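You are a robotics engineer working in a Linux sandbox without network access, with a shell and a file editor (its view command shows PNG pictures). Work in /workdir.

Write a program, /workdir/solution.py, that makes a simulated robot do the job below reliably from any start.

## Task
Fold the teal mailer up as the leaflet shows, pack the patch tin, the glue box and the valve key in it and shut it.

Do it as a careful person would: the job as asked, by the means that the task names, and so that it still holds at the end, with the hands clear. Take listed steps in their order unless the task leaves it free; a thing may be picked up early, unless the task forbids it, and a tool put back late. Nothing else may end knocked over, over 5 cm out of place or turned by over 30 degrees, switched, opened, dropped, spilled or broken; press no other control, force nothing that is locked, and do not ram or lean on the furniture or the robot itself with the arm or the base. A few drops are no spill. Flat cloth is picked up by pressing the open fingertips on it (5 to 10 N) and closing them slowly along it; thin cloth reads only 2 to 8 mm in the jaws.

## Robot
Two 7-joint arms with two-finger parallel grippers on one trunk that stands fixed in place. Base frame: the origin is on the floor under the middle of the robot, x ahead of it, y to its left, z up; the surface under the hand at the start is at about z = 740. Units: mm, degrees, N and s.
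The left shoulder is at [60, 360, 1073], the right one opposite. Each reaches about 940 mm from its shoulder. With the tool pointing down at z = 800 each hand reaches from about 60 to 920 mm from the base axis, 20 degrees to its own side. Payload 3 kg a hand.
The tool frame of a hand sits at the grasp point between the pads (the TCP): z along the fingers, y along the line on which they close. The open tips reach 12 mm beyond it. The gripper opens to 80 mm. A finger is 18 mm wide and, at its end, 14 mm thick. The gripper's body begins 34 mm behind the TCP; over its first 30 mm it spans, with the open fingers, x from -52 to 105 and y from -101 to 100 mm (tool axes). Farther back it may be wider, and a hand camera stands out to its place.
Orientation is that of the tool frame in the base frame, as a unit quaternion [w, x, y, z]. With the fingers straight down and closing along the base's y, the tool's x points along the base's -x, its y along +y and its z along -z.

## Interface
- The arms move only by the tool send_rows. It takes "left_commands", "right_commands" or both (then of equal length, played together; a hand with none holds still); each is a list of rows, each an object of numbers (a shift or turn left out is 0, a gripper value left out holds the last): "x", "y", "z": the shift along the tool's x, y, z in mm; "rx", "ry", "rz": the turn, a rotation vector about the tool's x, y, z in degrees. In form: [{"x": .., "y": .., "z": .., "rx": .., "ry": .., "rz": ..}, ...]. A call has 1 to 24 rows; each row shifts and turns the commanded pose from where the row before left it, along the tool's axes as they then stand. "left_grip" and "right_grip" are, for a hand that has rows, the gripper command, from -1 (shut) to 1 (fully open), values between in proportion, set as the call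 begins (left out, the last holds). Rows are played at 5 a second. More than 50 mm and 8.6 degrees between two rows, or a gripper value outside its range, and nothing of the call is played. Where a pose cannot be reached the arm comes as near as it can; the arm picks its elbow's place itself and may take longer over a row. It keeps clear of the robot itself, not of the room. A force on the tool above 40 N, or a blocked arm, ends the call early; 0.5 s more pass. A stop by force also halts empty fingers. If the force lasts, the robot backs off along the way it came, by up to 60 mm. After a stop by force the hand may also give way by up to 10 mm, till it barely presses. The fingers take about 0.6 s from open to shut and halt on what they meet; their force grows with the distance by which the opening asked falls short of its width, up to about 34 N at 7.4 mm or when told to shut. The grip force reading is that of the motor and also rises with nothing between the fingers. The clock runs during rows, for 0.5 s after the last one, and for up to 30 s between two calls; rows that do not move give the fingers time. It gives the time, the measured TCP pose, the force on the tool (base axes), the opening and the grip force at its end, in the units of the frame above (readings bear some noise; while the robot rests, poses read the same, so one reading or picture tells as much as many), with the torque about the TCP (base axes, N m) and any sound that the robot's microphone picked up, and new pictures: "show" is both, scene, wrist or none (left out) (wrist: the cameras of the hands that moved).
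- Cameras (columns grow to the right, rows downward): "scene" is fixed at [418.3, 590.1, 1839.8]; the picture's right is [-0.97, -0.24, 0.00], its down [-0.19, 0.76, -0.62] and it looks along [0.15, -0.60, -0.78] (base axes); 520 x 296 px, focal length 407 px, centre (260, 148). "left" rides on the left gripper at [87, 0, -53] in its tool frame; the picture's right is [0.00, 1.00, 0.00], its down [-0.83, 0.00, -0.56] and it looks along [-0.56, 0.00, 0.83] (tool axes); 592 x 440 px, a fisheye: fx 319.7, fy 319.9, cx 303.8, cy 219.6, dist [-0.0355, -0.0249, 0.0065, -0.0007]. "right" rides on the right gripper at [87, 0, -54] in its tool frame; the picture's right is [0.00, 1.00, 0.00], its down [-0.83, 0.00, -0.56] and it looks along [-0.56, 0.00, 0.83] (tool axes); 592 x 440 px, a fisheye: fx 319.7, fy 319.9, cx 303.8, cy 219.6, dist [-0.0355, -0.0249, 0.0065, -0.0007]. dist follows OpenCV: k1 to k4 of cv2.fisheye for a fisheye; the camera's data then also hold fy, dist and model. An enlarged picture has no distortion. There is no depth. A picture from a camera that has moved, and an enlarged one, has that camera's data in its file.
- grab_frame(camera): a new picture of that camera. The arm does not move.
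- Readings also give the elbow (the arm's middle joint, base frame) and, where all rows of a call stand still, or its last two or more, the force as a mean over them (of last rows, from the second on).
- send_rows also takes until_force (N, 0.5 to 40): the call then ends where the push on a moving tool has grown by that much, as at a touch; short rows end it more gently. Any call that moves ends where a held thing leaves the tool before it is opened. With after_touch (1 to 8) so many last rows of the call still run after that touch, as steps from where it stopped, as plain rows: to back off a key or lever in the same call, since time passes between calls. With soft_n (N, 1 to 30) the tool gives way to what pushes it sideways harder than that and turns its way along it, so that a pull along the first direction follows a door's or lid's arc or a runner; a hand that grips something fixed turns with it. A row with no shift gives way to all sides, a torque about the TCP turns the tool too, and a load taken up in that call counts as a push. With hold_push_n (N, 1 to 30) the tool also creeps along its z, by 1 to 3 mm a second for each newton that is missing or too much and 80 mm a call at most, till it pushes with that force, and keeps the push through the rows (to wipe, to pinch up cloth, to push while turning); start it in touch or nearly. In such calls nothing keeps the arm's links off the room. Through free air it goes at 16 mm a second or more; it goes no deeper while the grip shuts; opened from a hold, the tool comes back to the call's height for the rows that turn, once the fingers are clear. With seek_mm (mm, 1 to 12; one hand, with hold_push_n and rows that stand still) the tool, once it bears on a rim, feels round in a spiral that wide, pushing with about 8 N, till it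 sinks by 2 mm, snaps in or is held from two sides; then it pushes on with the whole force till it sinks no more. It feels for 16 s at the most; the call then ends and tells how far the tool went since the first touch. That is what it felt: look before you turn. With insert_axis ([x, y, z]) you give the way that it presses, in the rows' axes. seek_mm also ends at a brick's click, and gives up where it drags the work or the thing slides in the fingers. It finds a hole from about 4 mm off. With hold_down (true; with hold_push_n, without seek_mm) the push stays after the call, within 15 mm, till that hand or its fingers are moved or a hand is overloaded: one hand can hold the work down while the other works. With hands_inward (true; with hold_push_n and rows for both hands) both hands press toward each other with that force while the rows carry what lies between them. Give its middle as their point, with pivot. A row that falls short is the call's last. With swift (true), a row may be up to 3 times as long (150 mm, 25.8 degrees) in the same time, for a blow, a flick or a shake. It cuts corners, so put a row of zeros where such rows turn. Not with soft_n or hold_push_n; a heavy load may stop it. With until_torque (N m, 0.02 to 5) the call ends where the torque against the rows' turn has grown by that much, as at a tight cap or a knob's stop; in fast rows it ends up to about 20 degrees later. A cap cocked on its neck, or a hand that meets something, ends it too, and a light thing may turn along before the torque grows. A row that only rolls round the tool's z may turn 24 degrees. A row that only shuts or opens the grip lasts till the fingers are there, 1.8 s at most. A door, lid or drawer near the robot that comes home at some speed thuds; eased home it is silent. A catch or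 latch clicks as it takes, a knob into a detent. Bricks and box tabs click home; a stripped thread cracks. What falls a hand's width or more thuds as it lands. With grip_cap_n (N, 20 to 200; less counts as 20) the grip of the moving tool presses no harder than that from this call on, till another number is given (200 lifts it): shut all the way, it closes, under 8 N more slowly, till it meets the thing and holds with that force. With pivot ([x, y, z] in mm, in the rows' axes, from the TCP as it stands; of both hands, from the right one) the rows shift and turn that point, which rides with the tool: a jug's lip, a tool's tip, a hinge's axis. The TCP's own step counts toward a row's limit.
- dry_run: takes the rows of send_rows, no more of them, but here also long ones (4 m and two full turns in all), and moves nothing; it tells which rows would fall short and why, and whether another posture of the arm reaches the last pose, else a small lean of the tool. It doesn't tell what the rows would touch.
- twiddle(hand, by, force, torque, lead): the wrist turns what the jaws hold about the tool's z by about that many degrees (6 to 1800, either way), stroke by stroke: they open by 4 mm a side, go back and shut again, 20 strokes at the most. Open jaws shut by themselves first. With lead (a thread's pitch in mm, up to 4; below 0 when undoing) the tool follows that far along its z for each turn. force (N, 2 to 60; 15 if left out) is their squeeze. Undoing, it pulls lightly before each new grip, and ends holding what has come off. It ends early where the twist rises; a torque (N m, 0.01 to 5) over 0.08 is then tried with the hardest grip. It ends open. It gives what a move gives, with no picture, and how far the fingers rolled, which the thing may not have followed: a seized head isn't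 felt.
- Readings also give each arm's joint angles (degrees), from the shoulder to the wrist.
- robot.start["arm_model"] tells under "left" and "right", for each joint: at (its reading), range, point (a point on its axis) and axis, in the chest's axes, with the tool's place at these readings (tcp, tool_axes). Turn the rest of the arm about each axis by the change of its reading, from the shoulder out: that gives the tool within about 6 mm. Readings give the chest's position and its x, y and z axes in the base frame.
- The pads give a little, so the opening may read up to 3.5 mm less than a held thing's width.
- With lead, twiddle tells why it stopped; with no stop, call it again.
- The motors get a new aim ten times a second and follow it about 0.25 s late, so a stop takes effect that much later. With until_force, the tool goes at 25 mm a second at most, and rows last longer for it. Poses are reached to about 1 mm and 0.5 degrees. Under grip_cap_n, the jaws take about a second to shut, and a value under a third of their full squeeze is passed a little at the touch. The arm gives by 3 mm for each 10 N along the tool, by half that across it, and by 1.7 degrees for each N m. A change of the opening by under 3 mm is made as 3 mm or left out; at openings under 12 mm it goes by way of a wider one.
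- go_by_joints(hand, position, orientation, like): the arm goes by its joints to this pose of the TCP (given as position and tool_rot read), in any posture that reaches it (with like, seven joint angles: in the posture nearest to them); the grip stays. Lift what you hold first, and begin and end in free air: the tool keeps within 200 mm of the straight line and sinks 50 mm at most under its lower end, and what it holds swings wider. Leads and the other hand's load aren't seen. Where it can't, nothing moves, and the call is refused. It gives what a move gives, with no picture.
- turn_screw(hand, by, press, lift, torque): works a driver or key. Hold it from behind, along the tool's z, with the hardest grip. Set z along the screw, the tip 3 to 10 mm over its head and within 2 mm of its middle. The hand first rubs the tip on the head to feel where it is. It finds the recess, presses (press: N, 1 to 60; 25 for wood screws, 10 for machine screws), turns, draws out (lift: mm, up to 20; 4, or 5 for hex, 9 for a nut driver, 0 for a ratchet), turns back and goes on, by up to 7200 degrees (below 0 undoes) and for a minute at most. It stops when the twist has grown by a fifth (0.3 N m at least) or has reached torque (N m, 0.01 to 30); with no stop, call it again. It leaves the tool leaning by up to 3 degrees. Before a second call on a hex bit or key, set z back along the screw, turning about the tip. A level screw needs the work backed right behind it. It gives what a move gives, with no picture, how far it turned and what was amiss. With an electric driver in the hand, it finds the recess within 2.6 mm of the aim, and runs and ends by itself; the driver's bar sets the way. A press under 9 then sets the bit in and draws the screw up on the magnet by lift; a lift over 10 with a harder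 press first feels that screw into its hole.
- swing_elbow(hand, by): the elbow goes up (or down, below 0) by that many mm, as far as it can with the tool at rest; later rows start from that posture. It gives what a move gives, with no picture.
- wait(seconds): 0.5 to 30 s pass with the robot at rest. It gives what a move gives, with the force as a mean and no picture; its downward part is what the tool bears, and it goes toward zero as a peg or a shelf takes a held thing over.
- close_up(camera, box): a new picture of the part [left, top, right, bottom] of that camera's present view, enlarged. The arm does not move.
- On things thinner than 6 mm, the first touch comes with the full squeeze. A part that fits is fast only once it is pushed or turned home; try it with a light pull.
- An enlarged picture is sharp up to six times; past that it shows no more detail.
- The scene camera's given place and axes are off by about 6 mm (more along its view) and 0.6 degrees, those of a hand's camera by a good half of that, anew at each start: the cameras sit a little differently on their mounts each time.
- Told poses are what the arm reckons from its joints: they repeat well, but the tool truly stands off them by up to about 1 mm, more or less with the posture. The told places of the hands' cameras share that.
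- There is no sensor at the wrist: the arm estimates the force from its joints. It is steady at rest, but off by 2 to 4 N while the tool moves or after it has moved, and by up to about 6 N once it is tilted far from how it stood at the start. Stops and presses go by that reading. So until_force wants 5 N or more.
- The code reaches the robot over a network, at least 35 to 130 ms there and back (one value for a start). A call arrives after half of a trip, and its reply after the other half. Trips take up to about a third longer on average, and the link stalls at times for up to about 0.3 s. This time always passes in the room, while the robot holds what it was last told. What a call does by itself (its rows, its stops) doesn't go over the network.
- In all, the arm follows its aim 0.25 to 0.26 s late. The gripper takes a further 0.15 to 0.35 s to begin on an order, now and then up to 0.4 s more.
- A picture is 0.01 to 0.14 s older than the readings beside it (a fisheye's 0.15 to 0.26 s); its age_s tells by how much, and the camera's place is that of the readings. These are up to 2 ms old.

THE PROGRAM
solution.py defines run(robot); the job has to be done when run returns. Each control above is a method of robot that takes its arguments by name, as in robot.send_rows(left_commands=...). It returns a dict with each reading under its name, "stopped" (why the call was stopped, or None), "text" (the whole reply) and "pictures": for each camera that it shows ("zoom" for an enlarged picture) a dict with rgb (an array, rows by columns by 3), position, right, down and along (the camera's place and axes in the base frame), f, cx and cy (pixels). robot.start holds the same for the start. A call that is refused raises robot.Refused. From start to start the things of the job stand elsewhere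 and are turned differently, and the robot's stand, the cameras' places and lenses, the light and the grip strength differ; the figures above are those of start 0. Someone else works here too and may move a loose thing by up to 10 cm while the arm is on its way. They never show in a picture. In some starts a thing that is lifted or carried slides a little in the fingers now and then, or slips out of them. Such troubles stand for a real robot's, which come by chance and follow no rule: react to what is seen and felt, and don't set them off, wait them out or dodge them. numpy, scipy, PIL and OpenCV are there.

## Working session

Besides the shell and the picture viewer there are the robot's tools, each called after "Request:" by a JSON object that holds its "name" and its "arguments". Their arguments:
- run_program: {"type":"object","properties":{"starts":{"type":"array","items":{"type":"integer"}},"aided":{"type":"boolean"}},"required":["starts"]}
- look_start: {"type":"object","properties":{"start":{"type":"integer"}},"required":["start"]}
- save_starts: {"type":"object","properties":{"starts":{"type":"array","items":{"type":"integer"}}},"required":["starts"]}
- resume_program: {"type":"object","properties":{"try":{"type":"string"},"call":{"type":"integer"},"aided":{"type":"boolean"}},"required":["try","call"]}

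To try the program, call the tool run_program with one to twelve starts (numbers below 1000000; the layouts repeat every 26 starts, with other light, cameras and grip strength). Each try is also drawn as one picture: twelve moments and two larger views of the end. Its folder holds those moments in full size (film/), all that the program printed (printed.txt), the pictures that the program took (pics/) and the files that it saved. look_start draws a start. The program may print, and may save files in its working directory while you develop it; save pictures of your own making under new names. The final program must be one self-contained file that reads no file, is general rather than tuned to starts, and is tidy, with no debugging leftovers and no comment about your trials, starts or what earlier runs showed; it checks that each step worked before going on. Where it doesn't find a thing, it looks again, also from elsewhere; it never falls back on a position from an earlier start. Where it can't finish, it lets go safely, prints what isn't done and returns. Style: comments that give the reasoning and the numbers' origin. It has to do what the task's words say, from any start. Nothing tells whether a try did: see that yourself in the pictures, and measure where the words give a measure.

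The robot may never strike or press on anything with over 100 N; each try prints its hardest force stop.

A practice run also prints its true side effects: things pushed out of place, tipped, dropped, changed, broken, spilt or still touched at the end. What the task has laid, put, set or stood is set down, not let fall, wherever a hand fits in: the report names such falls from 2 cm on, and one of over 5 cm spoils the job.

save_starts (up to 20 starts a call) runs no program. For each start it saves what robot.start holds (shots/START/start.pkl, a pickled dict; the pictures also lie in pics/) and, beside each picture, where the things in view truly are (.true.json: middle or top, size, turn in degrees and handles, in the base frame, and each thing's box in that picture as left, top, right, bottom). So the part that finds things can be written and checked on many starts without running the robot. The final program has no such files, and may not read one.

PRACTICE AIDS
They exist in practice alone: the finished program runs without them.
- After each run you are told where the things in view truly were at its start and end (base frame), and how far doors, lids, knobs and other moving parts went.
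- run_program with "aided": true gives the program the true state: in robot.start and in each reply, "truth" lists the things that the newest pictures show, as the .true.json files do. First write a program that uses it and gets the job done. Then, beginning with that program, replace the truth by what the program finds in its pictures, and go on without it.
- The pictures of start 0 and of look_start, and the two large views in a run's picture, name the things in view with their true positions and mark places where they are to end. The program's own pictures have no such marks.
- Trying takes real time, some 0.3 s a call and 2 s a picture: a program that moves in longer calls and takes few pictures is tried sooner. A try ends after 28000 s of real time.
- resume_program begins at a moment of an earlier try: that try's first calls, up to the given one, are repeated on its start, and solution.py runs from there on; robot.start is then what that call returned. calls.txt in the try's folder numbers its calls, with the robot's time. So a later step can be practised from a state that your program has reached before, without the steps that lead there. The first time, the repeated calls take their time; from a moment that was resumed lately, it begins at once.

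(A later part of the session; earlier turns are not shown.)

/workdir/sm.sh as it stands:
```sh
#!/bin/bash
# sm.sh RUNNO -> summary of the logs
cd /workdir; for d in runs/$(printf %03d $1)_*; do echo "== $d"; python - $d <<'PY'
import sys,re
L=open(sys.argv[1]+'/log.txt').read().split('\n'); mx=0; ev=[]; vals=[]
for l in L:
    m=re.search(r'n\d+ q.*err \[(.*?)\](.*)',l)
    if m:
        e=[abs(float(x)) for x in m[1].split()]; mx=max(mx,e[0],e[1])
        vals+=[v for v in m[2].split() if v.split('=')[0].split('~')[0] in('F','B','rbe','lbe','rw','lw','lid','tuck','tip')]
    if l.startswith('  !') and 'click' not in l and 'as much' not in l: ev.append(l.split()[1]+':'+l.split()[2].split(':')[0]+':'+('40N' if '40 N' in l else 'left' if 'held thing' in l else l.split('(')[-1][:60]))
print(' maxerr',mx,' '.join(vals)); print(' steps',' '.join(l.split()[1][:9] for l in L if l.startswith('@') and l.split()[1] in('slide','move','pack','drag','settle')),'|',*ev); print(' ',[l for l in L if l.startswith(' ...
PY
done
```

```bash
cd /workdir && ls && ./sm.sh 67 && wc -l src/*.py && cat src/a_base.py src/b_card.py src/c_see.py
```

```text
b.sh
ba.py
ba2.py
cl.py
col.py
common.py
corr_63.1.pkl
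corr_64.1.pkl
corr_64.15.pkl
corr_64.4.pkl
dev.py
e1.py
e10.py
e2.py
e3.py
e4.py
e5.py
e6.py
e7.py
e8.py
e9.py
ed.py
geo.py
k2.py
kin.py
last.sh
lib.py
mk.sh
mock.py
mont.py
o1.txt
o2.txt
pics
rdp.py
rs.sh
runs
shots
sm.sh
solution.py
src
st2.py
st3.py
start0
steps.py
t1.py
t10.py
t11.py
t12.py
t13.py
t14.py
t15.py
t16.py
t17.py
t18.py
t19.py
t2.py
t20.py
t21.py
t22.py
t23.py
t24.py
t25.py
t3.py
t4.py
t5.py
t6.py
t7.py
t8.py
t9.py
tab.py
vis.py
== runs/067_start0
 maxerr 0 
 steps  |
  ["END {'patch tin': ([590.0, 109.0, 748.0], -172.0, 0), 'glue box': ([459.0, -467.0, 748.0], 111.0, 0), 'valve key': ([573.0, -454.0, 748.0], 155.0, 0)}"]
== runs/067_start2
 maxerr 1.2 tip=12(+1) B~12 F=90(-0) tip=0(+0) lid=1(+0) B~67 rbe=73(-0) lbe=74(-0) B=85(+1) B~87 B=88(-0) B~88 tuck=71(+2) rw=98(+0) lw=98(-1) lid=91(-7) tuck~89
 steps move move slide slide slide pack pack pack pack | 160:fold_back_wall:right hand): passed its limit at 54 N 299:roll_flap:row 1: the arm can't take that pose from this posture; short
  ["END {'patch tin': ([572.0, -7.0, 751.0], -151.0, 0), 'glue box': ([561.0, 38.0, 751.0], -175.0, 0), 'valve key': ([572.0, -47.0, 751.0], 6.0, 0)}"]
== runs/067_start3
 maxerr 0 
 steps  | 14:survey:row 8: the arm would meet the other arm; short by 9.0 mm and
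  ["END {'patch tin': ([540.0, 140.0, 748.0], 179.0, 0), 'glue box': ([500.0, -507.0, 748.0], 54.0, 0), 'valve key': ([701.0, -490.0, 748.0], 128.0, 0)}"]
== runs/067_start5
 maxerr 2.3 tip=12(+0) B~12 F=87(-0) tip=0(+1) lid=1(+0) B~68 rbe=72(-1) lbe=74(-0) B=85(+0) B~87 B=89(-1) B~88 tuck=72(+2) rw=103(-1) lw=103(-1) lid=91(-8) tuck~88
 steps move move slide slide slide pack pack pack | 161:fold_back_wall:40N
  ["END {'patch tin': ([571.0, -14.0, 751.0], -137.0, 0), 'glue box': ([565.0, 32.0, 751.0], -179.0, 0), 'valve key': ([568.0, -57.0, 751.0], -179.0, 0)}"]
== runs/067_start6
 maxerr 0 
 steps  |
  ["END {'patch tin': ([510.0, 188.0, 748.0], -118.0, 0), 'glue box': ([543.0, -387.0, 748.0], 134.0, 0), 'valve key': ([622.0, -283.0, 748.0], -71.0, 0)}"]
== runs/067_start8
 maxerr 1.0 tip=13(-0) B~12 F=87(-0) tip=0(+0) lid=1(+1) B~67 rbe=72(+1) lbe=75(-0) B=85(+1) B~88 B=89(-1) B~88 tuck=72(+2) rw=102(+1) lw=102(+1) lid=91(-0) tuck~88
 steps move move slide slide slide slide pack pack pack |
  ["END {'patch tin': ([570.0, -13.0, 751.0], 74.0, 0), 'glue box': ([564.0, 32.0, 751.0], 3.0, 0), 'valve key': ([568.0, -53.0, 751.0], 3.0, 0)}"]
   73 src/a_base.py
  133 src/b_card.py
  324 src/c_see.py
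   85 src/d_things.py
  238 src/e_arms.py
  178 src/f_poses.py
  661 src/g_job.py
  113 src/z_aid.py
 1805 total
"""Folds the teal mailer, packs the patch tin, the glue box and the valve key in it and shuts it.

The mailer is modelled as 17 stiff panels on hinges. Between the steps both hand cameras look at it
and the model is fitted to their pictures. The fit tells whether the last step worked, and it gives
the frame in which the next step is laid out.

Mailer frame: the origin lies on the table under the middle of the floor panel; u points to the lid,
v to the left, z up. Millimetres, degrees, newtons and seconds throughout. A pose is a pair
(position, rotation matrix) of a hand's TCP.
"""
import re

import cv2
import numpy as np
from scipy.optimize import least_squares
from scipy.spatial.transform import Rotation

HANDS = ('left', 'right')
TABLE = 740.0  # height of the table top in the base frame


class Trouble(Exception):
    """A step did not go as planned."""


# ---------------------------------------------------------------------------------------------
# Geometry
# ---------------------------------------------------------------------------------------------

def vec(*parts):
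    return np.array(parts, float)


X, Y, Z = np.eye(3)


def sind(angle):
    return np.sin(np.radians(angle))


def cosd(angle):
    return np.cos(np.radians(angle))


def wrap(angle, period=360):
    return (angle + period / 2) % period - period / 2


def turn(axis, angle):
    """The rotation matrix for a turn about a unit axis (Rodrigues' formula)."""
    x, y, z = axis
    skew = np.array([[0, -z, y], [z, 0, -x], [-y, x, 0]], float)
    return np.eye(3) + sind(angle) * skew + (1 - cosd(angle)) * skew @ skew


def span(start, end, step):
    """Even steps from start to end, both included, none longer than step."""
    return np.linspace(start, end, int(np.ceil(abs(end - start) / step)) + 1)


def shifted(pose, *shift):
    return pose[0] + vec(*shift), pose[1]


def swung(pose, centre, rotation):
    return centre + rotation @ (pose[0] - centre), rotation @ pose[1]


def backed_off(pose, distance):
    """The pose that lies so far back along the fingers."""
    return pose[0] - distance * pose[1][:, 2], pose[1]


# ---------------------------------------------------------------------------------------------
# The mailer
# ---------------------------------------------------------------------------------------------

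# The die-cut as it lies flat, in (u, v), measured on enlarged pictures from above. Each panel has
# its parent, a point of its hinge, the hinge's axis (a positive angle folds it up) and its outline.
# The floor's "hinge" is the back crease: a half-folded blank may rest on its lid, front in the air.
CARD = 3.0  # thickness
WALL_U = 51.5  # the front and back creases lie at -u and +u
WALL_V = 88.2  # the side creases
LID_CREASE, TUCK_CREASE, TUCK_END = 110.0, 209.5, 260.3
EAR_CREASE, WING_CREASE, ROLL_CREASE, FLAP_END = 85.0, 77.0, 153.2, 208.6


def both_halves(half):
    return half + [(u, -v) for u, v in reversed(half) if v]


EAR = [(54.3, 85), (54.3, 127.5), (58.5, 131.7), (91.4, 131.7), (105.3, 107.7), (107, 85)]
WING = [(112.5, 77), (115, 88), (122.3, 100), (133.2, 111), (146, 120), (154, 125), (185, 125),
        (202.4, 77)]
PANELS = {
    'floor': (None, (51.5, 0), Y, both_halves([(-51.5, 88.2), (51.5, 88.2)])),
    'front wall': ('floor', (-51.5, 0), Y, both_halves(
        [(-97.5, 0), (-100.7, 8), (-109, 11.3), (-109, 85.2), (-51.5, 85.2)])),
    'back wall': ('floor', (51.5, 0), -Y, both_halves([(51.5, 85.2), (110, 85.2)])),
    'lid': ('back wall', (110, 0), -Y, both_halves([(110, 77), (209.5, 77)])),
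    'tuck': ('lid', (209.5, 0), -Y, both_halves([(209.5, 72), (240, 72), (254.3, 66.3), (260.3, 52)])),
}
SIDE_PANELS = {  # those of the left side; the right side is their mirror image
    'front ear': ('front wall', 85, [(-u, v) for u, v in EAR]),
    'back ear': ('back wall', 85, EAR),
    'wing': ('lid', 77, WING),
    'outer wall': ('floor', 88.2, [(-52.7, 88.2), (52.7, 88.2), (52.7, 146.3), (-52.7, 146.3)]),
    'wall top': ('outer wall', 146.3, [(-48.5, 146.3), (48.5, 146.3), (48.5, 153.2), (-48.5, 153.2)]),
    'inner wall': ('wall top', 153.2, [(-48.5, 153.2), (48.5, 153.2), (45.5, 208.6), (-45.5, 208.6)]),
}
PANELS.update({
    f'{side} {name}': (f'{side} {parent}' if parent in SIDE_PANELS else parent, (0, sign * crease),
                       sign * X, [(u, sign * v) for u, v in outline])
    for side, sign in zip(HANDS, (1, -1))
    for name, (parent, crease, outline) in SIDE_PANELS.items()})


def placements(angles):
    """For each panel the (rotation, shift) from the flat blank to the mailer frame."""
    placed = {None: (np.eye(3), np.zeros(3))}
    for name, (parent, hinge, axis, _) in PANELS.items():
        outer, origin = placed[parent]
        fold, hinge = turn(axis, angles.get(name, 0)), vec(*hinge, CARD / 2)
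        placed[name] = outer @ fold, outer @ (hinge - fold @ hinge) + origin
    del placed[None]
    return placed


def panel_point(name, angles, u, v, z=CARD / 2):
    """Where a point of the flat blank is with these folds, and its panel's axes there.

    z = 0 is the outer face, and the third axis points from the outer face to the inner one."""
    axes, origin = placements(angles)[name]
    return axes @ vec(u, v, z) + origin, axes


def world_placements(mailer):
    """As placements, to the base frame; mailer holds 'x', 'y', 'yaw' and the hinges' angles."""
    yaw, origin = turn(Z, mailer['yaw']), vec(mailer['x'], mailer['y'], TABLE)
    return {name: (yaw @ axes, yaw @ shift + origin)
            for name, (axes, shift) in placements(mailer).items()}


def hangs_on(name, hinge):
    """Whether the panel moves when that hinge does."""
    return name is not None and (name == hinge or hangs_on(PANELS[name][0], hinge))


class Outline:
    """One panel's outline as sample points, and as a raster to look up what lies inside it."""
    SPACING = 4.0  # between samples: about three pixels, so that their noise is independent

    def __init__(self, name):
        corners = np.array(PANELS[name][3], float)
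        self.low = corners.min(0) - 1
        self.raster = np.zeros(np.int32(4 * (corners.max(0) + 1 - self.low))[::-1], np.uint8)
        cv2.fillPoly(self.raster, [np.int32(np.round(4 * (corners - self.low)))], 1)
        points, tangents, ring = [], [], []
        for a, b in zip(corners, np.roll(corners, -1, 0)):
            length = np.linalg.norm(b - a)
            count = max(1, int(length / self.SPACING))
            points += [a + (b - a) * (i + 0.5) / count for i in range(count)]
            tangents += [(b - a) / length] * count
            ring += [a + (b - a) * t for t in span(0, 1, 30 / length)[:-1]]  # a fisheye bends lines
        self.points, self.tangents = np.array(points), np.array(tangents)
        self.ring = np.c_[ring, np.full(len(ring), CARD / 2)]
        self.normals = self.tangents[:, ::-1] * (1, -1)
        self.normals[self.holds(self.points + 0.8 * self.normals)] *= -1

    def holds(self, points):
        col, row = np.round(4 * (points - self.low)).T
        within = (col >= 0) & (row >= 0) & (col < self.raster.shape[1]) & (row < self.raster.shape[0])
        result = np.zeros(len(points), bool)
        result[within] = self.raster[np.int32(row[within]), np.int32(col[within])]
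        return result

    def borders(self, others):
        """Which samples lie on a crease with one of these panels; the rest is brown cut edge."""
        return np.any([OUTLINES[other].holds(self.points + 0.6 * self.normals) for other in others],
                      axis=0)


OUTLINES = {name: Outline(name) for name in PANELS}
CUT_EDGES = {name: ~outline.borders([other for other in PANELS
                                     if PANELS[other][0] == name or PANELS[name][0] == other])
             for name, outline in OUTLINES.items()}
# On the outside of a fold, the teal is seen to end 2.7 mm before the panel's own crease.
TEAL_ENDS = {name: outline.points - 2.7 * outline.normals * outline.borders([PANELS[name][0] or name])[:, None]
             for name, outline in OUTLINES.items()}


def cast(placed, eye, rays):
    """The distance at which each ray meets the mailer (inf if it doesn't), and if on a teal face."""
    depth, on_face = np.full(len(rays), np.inf), np.zeros(len(rays), bool)
    for name, (axes, origin) in placed.items():
        start, along = (eye - origin) @ axes, rays @ axes
        near = CARD if start[2] > CARD / 2 else 0.0
        # A ray that misses the near face and meets the middle or the far one went in by a cut edge.
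        for level in (near, CARD / 2, CARD - near):
            reach = (level - start[2]) / np.where(abs(along[:, 2]) < 1e-6, 1e-6, along[:, 2])
            hit = (reach > 0) & (reach < depth)
            hit &= OUTLINES[name].holds(start[:2] + reach[:, None] * along[:, :2])
            depth[hit], on_face[hit] = reach[hit], level == near
    return depth, on_face


# ---------------------------------------------------------------------------------------------
# Pictures
# ---------------------------------------------------------------------------------------------

CAMERA_SAG = 2.2  # measured against the card's known size, the cameras stand this much lower than told


class View:
    """A picture with its camera.

    The colours are divided by those of the table's wood, which takes out the light and the camera's
    cast. The card then has red / green = 0.38 and blue / green = 1.3, grey things 0.87 and 1.3."""

    def __init__(self, camera, picture, mount, wood):
        self.camera, self.picture, self.mount = camera, picture, mount
        self.colour = np.float32(picture['rgb'] / wood)
        red, green, blue = np.moveaxis(cv2.GaussianBlur(self.colour, (0, 0), 0.8), -1, 0)
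        self.lit = green > 0.08  # below that, the grain drowns the hue
        self.teal = self.lit & (red < 0.58 * green) & (blue < 1.65 * green)
        self.wood = (green > 0.3) & (abs(red / (green + 1e-3) - 1) < 0.09) \
            & (abs(blue / (green + 1e-3) - 1) < 0.15)
        self.place()

    def place(self):
        """Corrects the told place and axes by the mount: a shift and a turn in the camera's axes."""
        told = np.array([self.picture[key] for key in ('right', 'down', 'along')], float).T
        self.eye = self.picture['position'] + told @ self.mount[:3] - CAMERA_SAG * Z
        self.axes = told @ Rotation.from_rotvec(self.mount[3:], degrees=True).as_matrix()

    def radius(self, angle):
        """How far from the picture's centre a ray at this angle lands, in focal lengths."""
        if self.picture.get('model') != 'fisheye':
            return np.tan(np.minimum(angle, 1.4))
        angle = np.minimum(angle, 1.5)
        return angle * np.polyval([*self.picture['dist'][::-1], 1], angle ** 2)

    def lens(self):
        focal = self.picture['f']
        return vec(focal, self.picture.get('fy', focal)), vec(self.picture['cx'], self.picture['cy'])

    def project(self, points):
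        local = (np.asarray(points, float) - self.eye) @ self.axes
        off_axis = np.maximum(np.linalg.norm(local[..., :2], axis=-1), 1e-9)
        scale = self.radius(np.arctan2(off_axis, local[..., 2])) / off_axis
        focal, centre = self.lens()
        return centre + focal * scale[..., None] * local[..., :2]

    def rays(self, pixels):
        focal, centre = self.lens()
        flat = (pixels - centre) / focal
        radius = np.maximum(np.linalg.norm(flat, axis=1), 1e-9)
        table = np.linspace(0, 1.3, 500)
        angle = np.interp(radius, self.radius(table), table)
        return np.c_[flat * (np.sin(angle) / radius)[:, None], np.cos(angle)] @ self.axes.T

    def shows(self, pixels):
        """Whether these pixels lie in the picture, clear of a fisheye's dark rim and of the hand."""
        height, width = self.lit.shape
        col, row = np.moveaxis(pixels, -1, 0)
        inside = (col > 3) & (row > 3) & (col < width - 4) & (row < height - 4)
        if self.camera == 'scene':
            return inside
        focal, centre = self.lens()
        right, down = np.moveaxis((pixels - centre) / focal, -1, 0)
        # The open fingers stand in the lower corners, and the hand's body lies along the bottom.
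        return inside & (np.hypot(right, down) < 0.88) & (down < np.where(abs(right) < 0.27, 0.5, 0.2))

    def sample(self, image, pixels):
        pixels = np.float32(pixels)
        return cv2.remap(np.float32(image), pixels[..., 0], pixels[..., 1], cv2.INTER_LINEAR)


def wood_colour(picture):
    """The table fills most of a picture taken from above it, and it is redder than the rest."""
    pixels = picture['rgb'].reshape(-1, 3).astype(float)
    red, green, blue = pixels.T
    woody = (red > 1.2 * blue) & (red < 1.9 * blue) & (red > green) & (green > blue) & (red > 50)
    if woody.mean() < 0.02:
        raise Trouble('the table is not in the picture')
    return np.median(pixels[woody], axis=0)


# ---------------------------------------------------------------------------------------------
# Fitting the mailer to pictures
# ---------------------------------------------------------------------------------------------

def overlap(views, weights, mailer):
    """How much teal, less other colours, the model's silhouette covers, in pixels."""
    rings = [OUTLINES[name].ring @ axes.T + origin
             for name, (axes, origin) in world_placements(mailer).items()]
    ends = np.cumsum([len(ring) for ring in rings])[:-1]
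    total = 0.0
    for view, weight in zip(views, weights):
        mask = np.zeros(weight.shape, np.uint8)
        for ring in np.split(np.int32(view.project(np.vstack(rings)) * 8), ends):
            cv2.fillPoly(mask, [ring], 1, shift=3)
        total += cv2.mean(weight, mask)[0] * cv2.countNonZero(mask)
    return total


def rough_fit(views, mailer, doubts):
    """Searches each doubtful value, within its doubt, for the best silhouette; coarse to fine."""
    # Wood is surely not mailer. Grey may be the floor, but also a hand in front of the card.
    weights = [np.float32(view.teal - 0.7 * view.wood - 0.3 * (view.lit & ~view.teal))
               for view in views]
    best = dict(mailer)

    def merit(trial):
        # A slight pull to the expected values decides where the silhouette doesn't.
        return overlap(views, weights, trial) - sum(
            60 * abs(trial[key] - mailer[key]) / doubt for key, doubt in doubts.items())

    for share in (1, 1, 0.5, 0.25, 0.12):
        for key, doubt in doubts.items():
            trials = [{**best, key: best[key] + share * doubt * k} for k in np.linspace(-1, 1, 9)]
            best = max(trials, key=merit)
    return best


def visible_edges(view, placed):
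    """The model's edge points that this view should show.

    Gives their panels, their places, the outward normals in the picture and whether each is a thin
    brown line on teal rather than the end of the teal."""
    rows = []
    for index, (name, (axes, origin)) in enumerate(placed.items()):
        outline = OUTLINES[name]
        near = CARD if (view.eye - origin) @ axes[:, 2] > CARD / 2 else 0.0
        count = len(outline.points)
        rows.append(np.c_[np.full(count, index), CUT_EDGES[name],
                          np.c_[TEAL_ENDS[name], np.full(count, near)] @ axes.T + origin,
                          np.c_[outline.points, np.full(count, CARD / 2)] @ axes.T + origin,
                          outline.tangents @ axes[:, :2].T, outline.normals @ axes[:, :2].T])
    rows = np.vstack(rows)
    rows = rows[view.shows(view.project(rows[:, 2:5]))]
    panel, cut = np.int32(rows[:, 0]), rows[:, 1] > 0
    rim, middle, tangent, outward = np.split(rows[:, 2:], 4, axis=1)
    pixels = view.project(rim)
    along = view.project(rim + tangent) - pixels
    normal = along[:, ::-1] * (1, -1) / (np.linalg.norm(along, axis=1)[:, None] + 1e-9)
    normal *= np.sign(np.sum(normal * (view.project(rim + outward) - pixels), axis=1))[:, None]
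    width = 2 * np.sum(normal * (view.project(middle) - pixels), axis=1)  # of the cut edge, pixels

    def meets(offset):
        return cast(placed, view.eye, view.rays(pixels + np.reshape(offset, (-1, 1)) * normal))

    in_front = meets(0)[0] > np.linalg.norm(rim - view.eye, axis=1) - 4
    teal_within = in_front & meets(-0.7)[1] & meets(-2.5)[1]
    close_depth, close_teal = meets(1.5)
    far_teal = meets(np.maximum(width, 0) + 2.5)[1]
    step = teal_within & ~close_teal & ~far_teal & (cut | np.isinf(close_depth))
    line = in_front & meets(-2.5)[1] & far_teal & cut & (width > 1.2)
    keep = step | line
    return panel[keep], np.where(line[:, None], middle, rim)[keep], normal[keep], line[keep]


def edge_offsets(view, pixels, normal, line, reach):
    """How far along its normal each edge really lies, in pixels; NaN where none is found."""
    offsets = np.arange(-reach - 4, reach + 4.1, 0.5)
    across = pixels[:, None] + offsets[None, :, None] * normal[:, None]
    along = 1.2 * normal[:, None, ::-1] * (1, -1)
    profile = sum(view.sample(view.colour, across + k * along) for k in (-1, 0, 1)) / 3
    # Green less red is nought on wood, in its shade and on the cut edges alike, so the teal ends
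    # where that falls fastest, whatever lies behind.
    chroma, green = profile[..., 1] - profile[..., 0], profile[..., 1] + 0.02

    def at(values, shift):
        return values[:, 8 + shift:values.shape[1] - 8 + shift]

    hue = chroma / green
    fall = (at(chroma, -2) - at(chroma, 2)) / at(green, -4)
    is_step = (at(hue, -5) > 0.4) & (at(hue, 5) < 0.33) & (at(green, -5) > 0.08)
    dip = (at(hue, -6) + at(hue, 6)) / 2 - (at(hue, -1) + at(hue, 0) + at(hue, 1)) / 3
    is_line = (np.minimum(at(hue, -6), at(hue, 6)) > 0.38) & (dip > 0.15)
    strength = np.where(line[:, None], dip, at(chroma, -2) - at(chroma, 2))
    found = np.where(line[:, None], is_line, is_step & (fall > 0.1))
    before, here, after = strength[:, :-2], strength[:, 1:-1], strength[:, 2:]
    peak = found[:, 1:-1] & (here >= before) & (here > after)
    place = offsets[9:-9] + 0.25 * (before - after) / np.minimum(before - 2 * here + after, -1e-9)
    nearest = np.argmin(np.where(peak, abs(place), np.inf), axis=1)
    index = np.arange(len(pixels)), nearest
    return np.where(peak[index], place[index], np.nan)


def edge_equations(view, mailer, keys, reach):
    """The edges' offsets, and how they move with the mailer's keys and with the camera's mount."""
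    placed = world_placements(mailer)
    panel, points, normal, line = visible_edges(view, placed)
    if not len(points):
        return np.zeros(0), np.zeros((0, len(keys))), np.zeros((0, 6))
    pixels = view.project(points)
    slope = np.stack([np.sum(normal * (view.project(points + axis) - pixels), axis=1)
                      for axis in (X, Y, Z)], axis=1)  # pixels for each mm that a point moves

    def by_turn(axis, centre):
        return np.radians(np.sum(slope * np.cross(axis, points - centre), axis=1))

    columns = {'x': slope[:, 0], 'y': slope[:, 1],
               'yaw': by_turn(Z, vec(mailer['x'], mailer['y'], 0))}
    for name, (axes, origin) in placed.items():
        _, hinge, axis, _ = PANELS[name]
        moved = np.array([hangs_on(other, name) for other in PANELS])[panel]
        columns[name] = moved * by_turn(axes @ axis, axes @ vec(*hinge, CARD / 2) + origin)
    by_mount = -np.c_[slope @ view.axes, np.array([by_turn(a, view.eye) for a in view.axes.T]).T]
    return (edge_offsets(view, pixels, normal, line, reach),
            np.array([columns[key] for key in keys]).T, by_mount)


def fine_fit(views, mailer, expected, doubts, calibrate=False):
    """Draws the model's edges onto those of the pictures, by robust Gauss-Newton steps.

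    The doubts are standard deviations about the expected values. With calibrate, the cameras'
    mounts are fitted too. Gives the mailer and the share of its edges found within 1.5 pixels."""
    mailer, keys = dict(mailer), list(doubts)
    mounts = {view.camera: view.mount for view in views} if calibrate else {}
    # The told place of a hand's camera is off by about 3.5 mm and 0.35 degrees.
    spread = np.r_[[doubts[key] for key in keys], ([3.5] * 3 + [0.35] * 3) * len(mounts)]
    for reach in (12, 12, 8, 6, 4, 3, 3):
        offsets, slopes = [], []
        for view in views:
            offset, by_key, by_mount = edge_equations(view, mailer, keys, reach)
            offsets.append(offset)
            slopes.append(np.hstack([by_key] + [by_mount * (camera == view.camera)
                                                for camera in mounts]))
        offsets, slopes = np.concatenate(offsets), np.vstack(slopes)
        count, found = len(offsets), ~np.isnan(offsets)
        offsets, slopes = offsets[found], slopes[found]
        pull = np.concatenate([[expected[key] - mailer[key] for key in keys]]
                              + [-mount for mount in mounts.values()])
        change = np.zeros(len(spread))
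        for _ in range(4):
            # Neighbouring samples share the model's errors, so each counts as good to 1.5 pixels.
            weight = 1 / (1 + ((offsets - slopes @ change) / (0.3 * reach)) ** 2) / 1.5 ** 2
            change = np.linalg.solve((slopes.T * weight) @ slopes + np.diag(spread ** -2.0),
                                     (slopes.T * weight) @ offsets + pull / spread ** 2)
        for key, step in zip(keys, change):
            mailer[key] += step
        for mount, step in zip(mounts.values(), change[len(keys):].reshape(-1, 6)):
            mount += step
        for view in views:
            view.place()
    return mailer, np.sum(abs(offsets - slopes @ change) < 1.5) / max(count, 1)


def lid_by_print(views, mailer):
    """The angle of a lid that is nearly shut, or None.

    Its edges are then teal on teal. But both cameras see its white print, and their pictures agree
    only on the lid's true plane."""
    face = np.stack(np.meshgrid(span(LID_CREASE + 10, TUCK_CREASE - 10, 1), span(-65, 65, 1), 0),
                    axis=-1)[:, :, 0]

    def agreement(lid):
        axes, origin = world_placements({**mailer, 'back wall': 91, 'lid': lid})['lid']
        laid = [view.sample(view.colour[..., 0], view.project(face @ axes.T + origin)) for view in views]
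        detail = [cv2.GaussianBlur(image, (0, 0), 1.5) - cv2.GaussianBlur(image, (0, 0), 8)
                  for image in laid]
        return np.corrcoef(detail[0].ravel(), detail[1].ravel())[0, 1]

    lid = max(span(60, 96, 0.5), key=agreement)
    return lid if agreement(lid) > 0.75 else None


# ---------------------------------------------------------------------------------------------
# Maps of the table
# ---------------------------------------------------------------------------------------------

class Plan:
    """A grid of level points, onto which the pictures are laid as if seen from straight above."""

    def __init__(self, xs, ys, cell):
        self.cell = cell
        self.points = np.stack(np.meshgrid(np.arange(*xs, cell), np.arange(*ys, cell),
                                           indexing='ij'), axis=-1)

    def lay(self, view, image, height):
        """The image on the grid, at this height over the table, and where the view shows it."""
        level = np.full((*self.points.shape[:2], 1), TABLE + height)
        pixels = view.project(np.concatenate([self.points, level], axis=-1))
        shown = view.shows(pixels)
        return view.sample(image, pixels) * shown, shown

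    def votes(self, views, images, height):
        """The mean of the images over the views that show each point; nought where none does."""
        laid = [self.lay(view, image, height) for view, image in zip(views, images)]
        return np.float32(sum(image for image, _ in laid)
                          / np.maximum(sum(shown * 1.0 for _, shown in laid), 1))

    def stencil(self, polygons, yaw, half):
        """The polygons, turned by yaw, on a patch of the grid that reaches half to each side."""
        cells = int(np.ceil(half / self.cell))
        patch = np.zeros((2 * cells + 1,) * 2, np.uint8)
        for polygon in polygons:
            corners = np.array(polygon, float) @ turn(Z, yaw)[:2, :2].T / self.cell + cells
            cv2.fillPoly(patch, [np.int32(np.round(corners[:, ::-1] * 16))], 1, shift=4)
        return patch

    def match(self, figure, ground, polygons, yaws, rim):
        """Where the shape fits best: (score, x, y, yaw). All figure, in a rim all ground, scores 1."""
        half = max(np.linalg.norm(polygon, axis=1).max() for polygon in polygons) + rim
        reach = 2 * int(round(rim / self.cell)) + 1
        best = (-np.inf, 0, 0, 0)
        for yaw in yaws:
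            shape = self.stencil(polygons, yaw, half)
            border = cv2.dilate(shape, cv2.getStructuringElement(cv2.MORPH_ELLIPSE, (reach, reach)))
            border -= shape
            inner, outer = (cv2.filter2D(image, -1, np.float32(part / part.sum()),
                                         borderType=cv2.BORDER_CONSTANT)
                            for image, part in ((figure, shape), (ground, border)))
            scores = inner * outer
            peak = np.unravel_index(np.argmax(scores), scores.shape)
            best = max(best, (float(scores[peak]), *self.points[peak], yaw))
        return best


def find_blank(views):
    """The flat blank's pose, to about 5 mm, or None."""
    plan = Plan((200, 1100), (-700, 700), 5)
    teal = plan.votes(views, [view.teal for view in views], CARD)
    score, x, y, yaw = plan.match(teal, 1 - teal, [panel[3] for panel in PANELS.values()],
                                  range(-180, 180, 3), 20)
    return {'x': x, 'y': y, 'yaw': yaw, **dict.fromkeys(PANELS, 0.0)} if score > 0.35 else None
```

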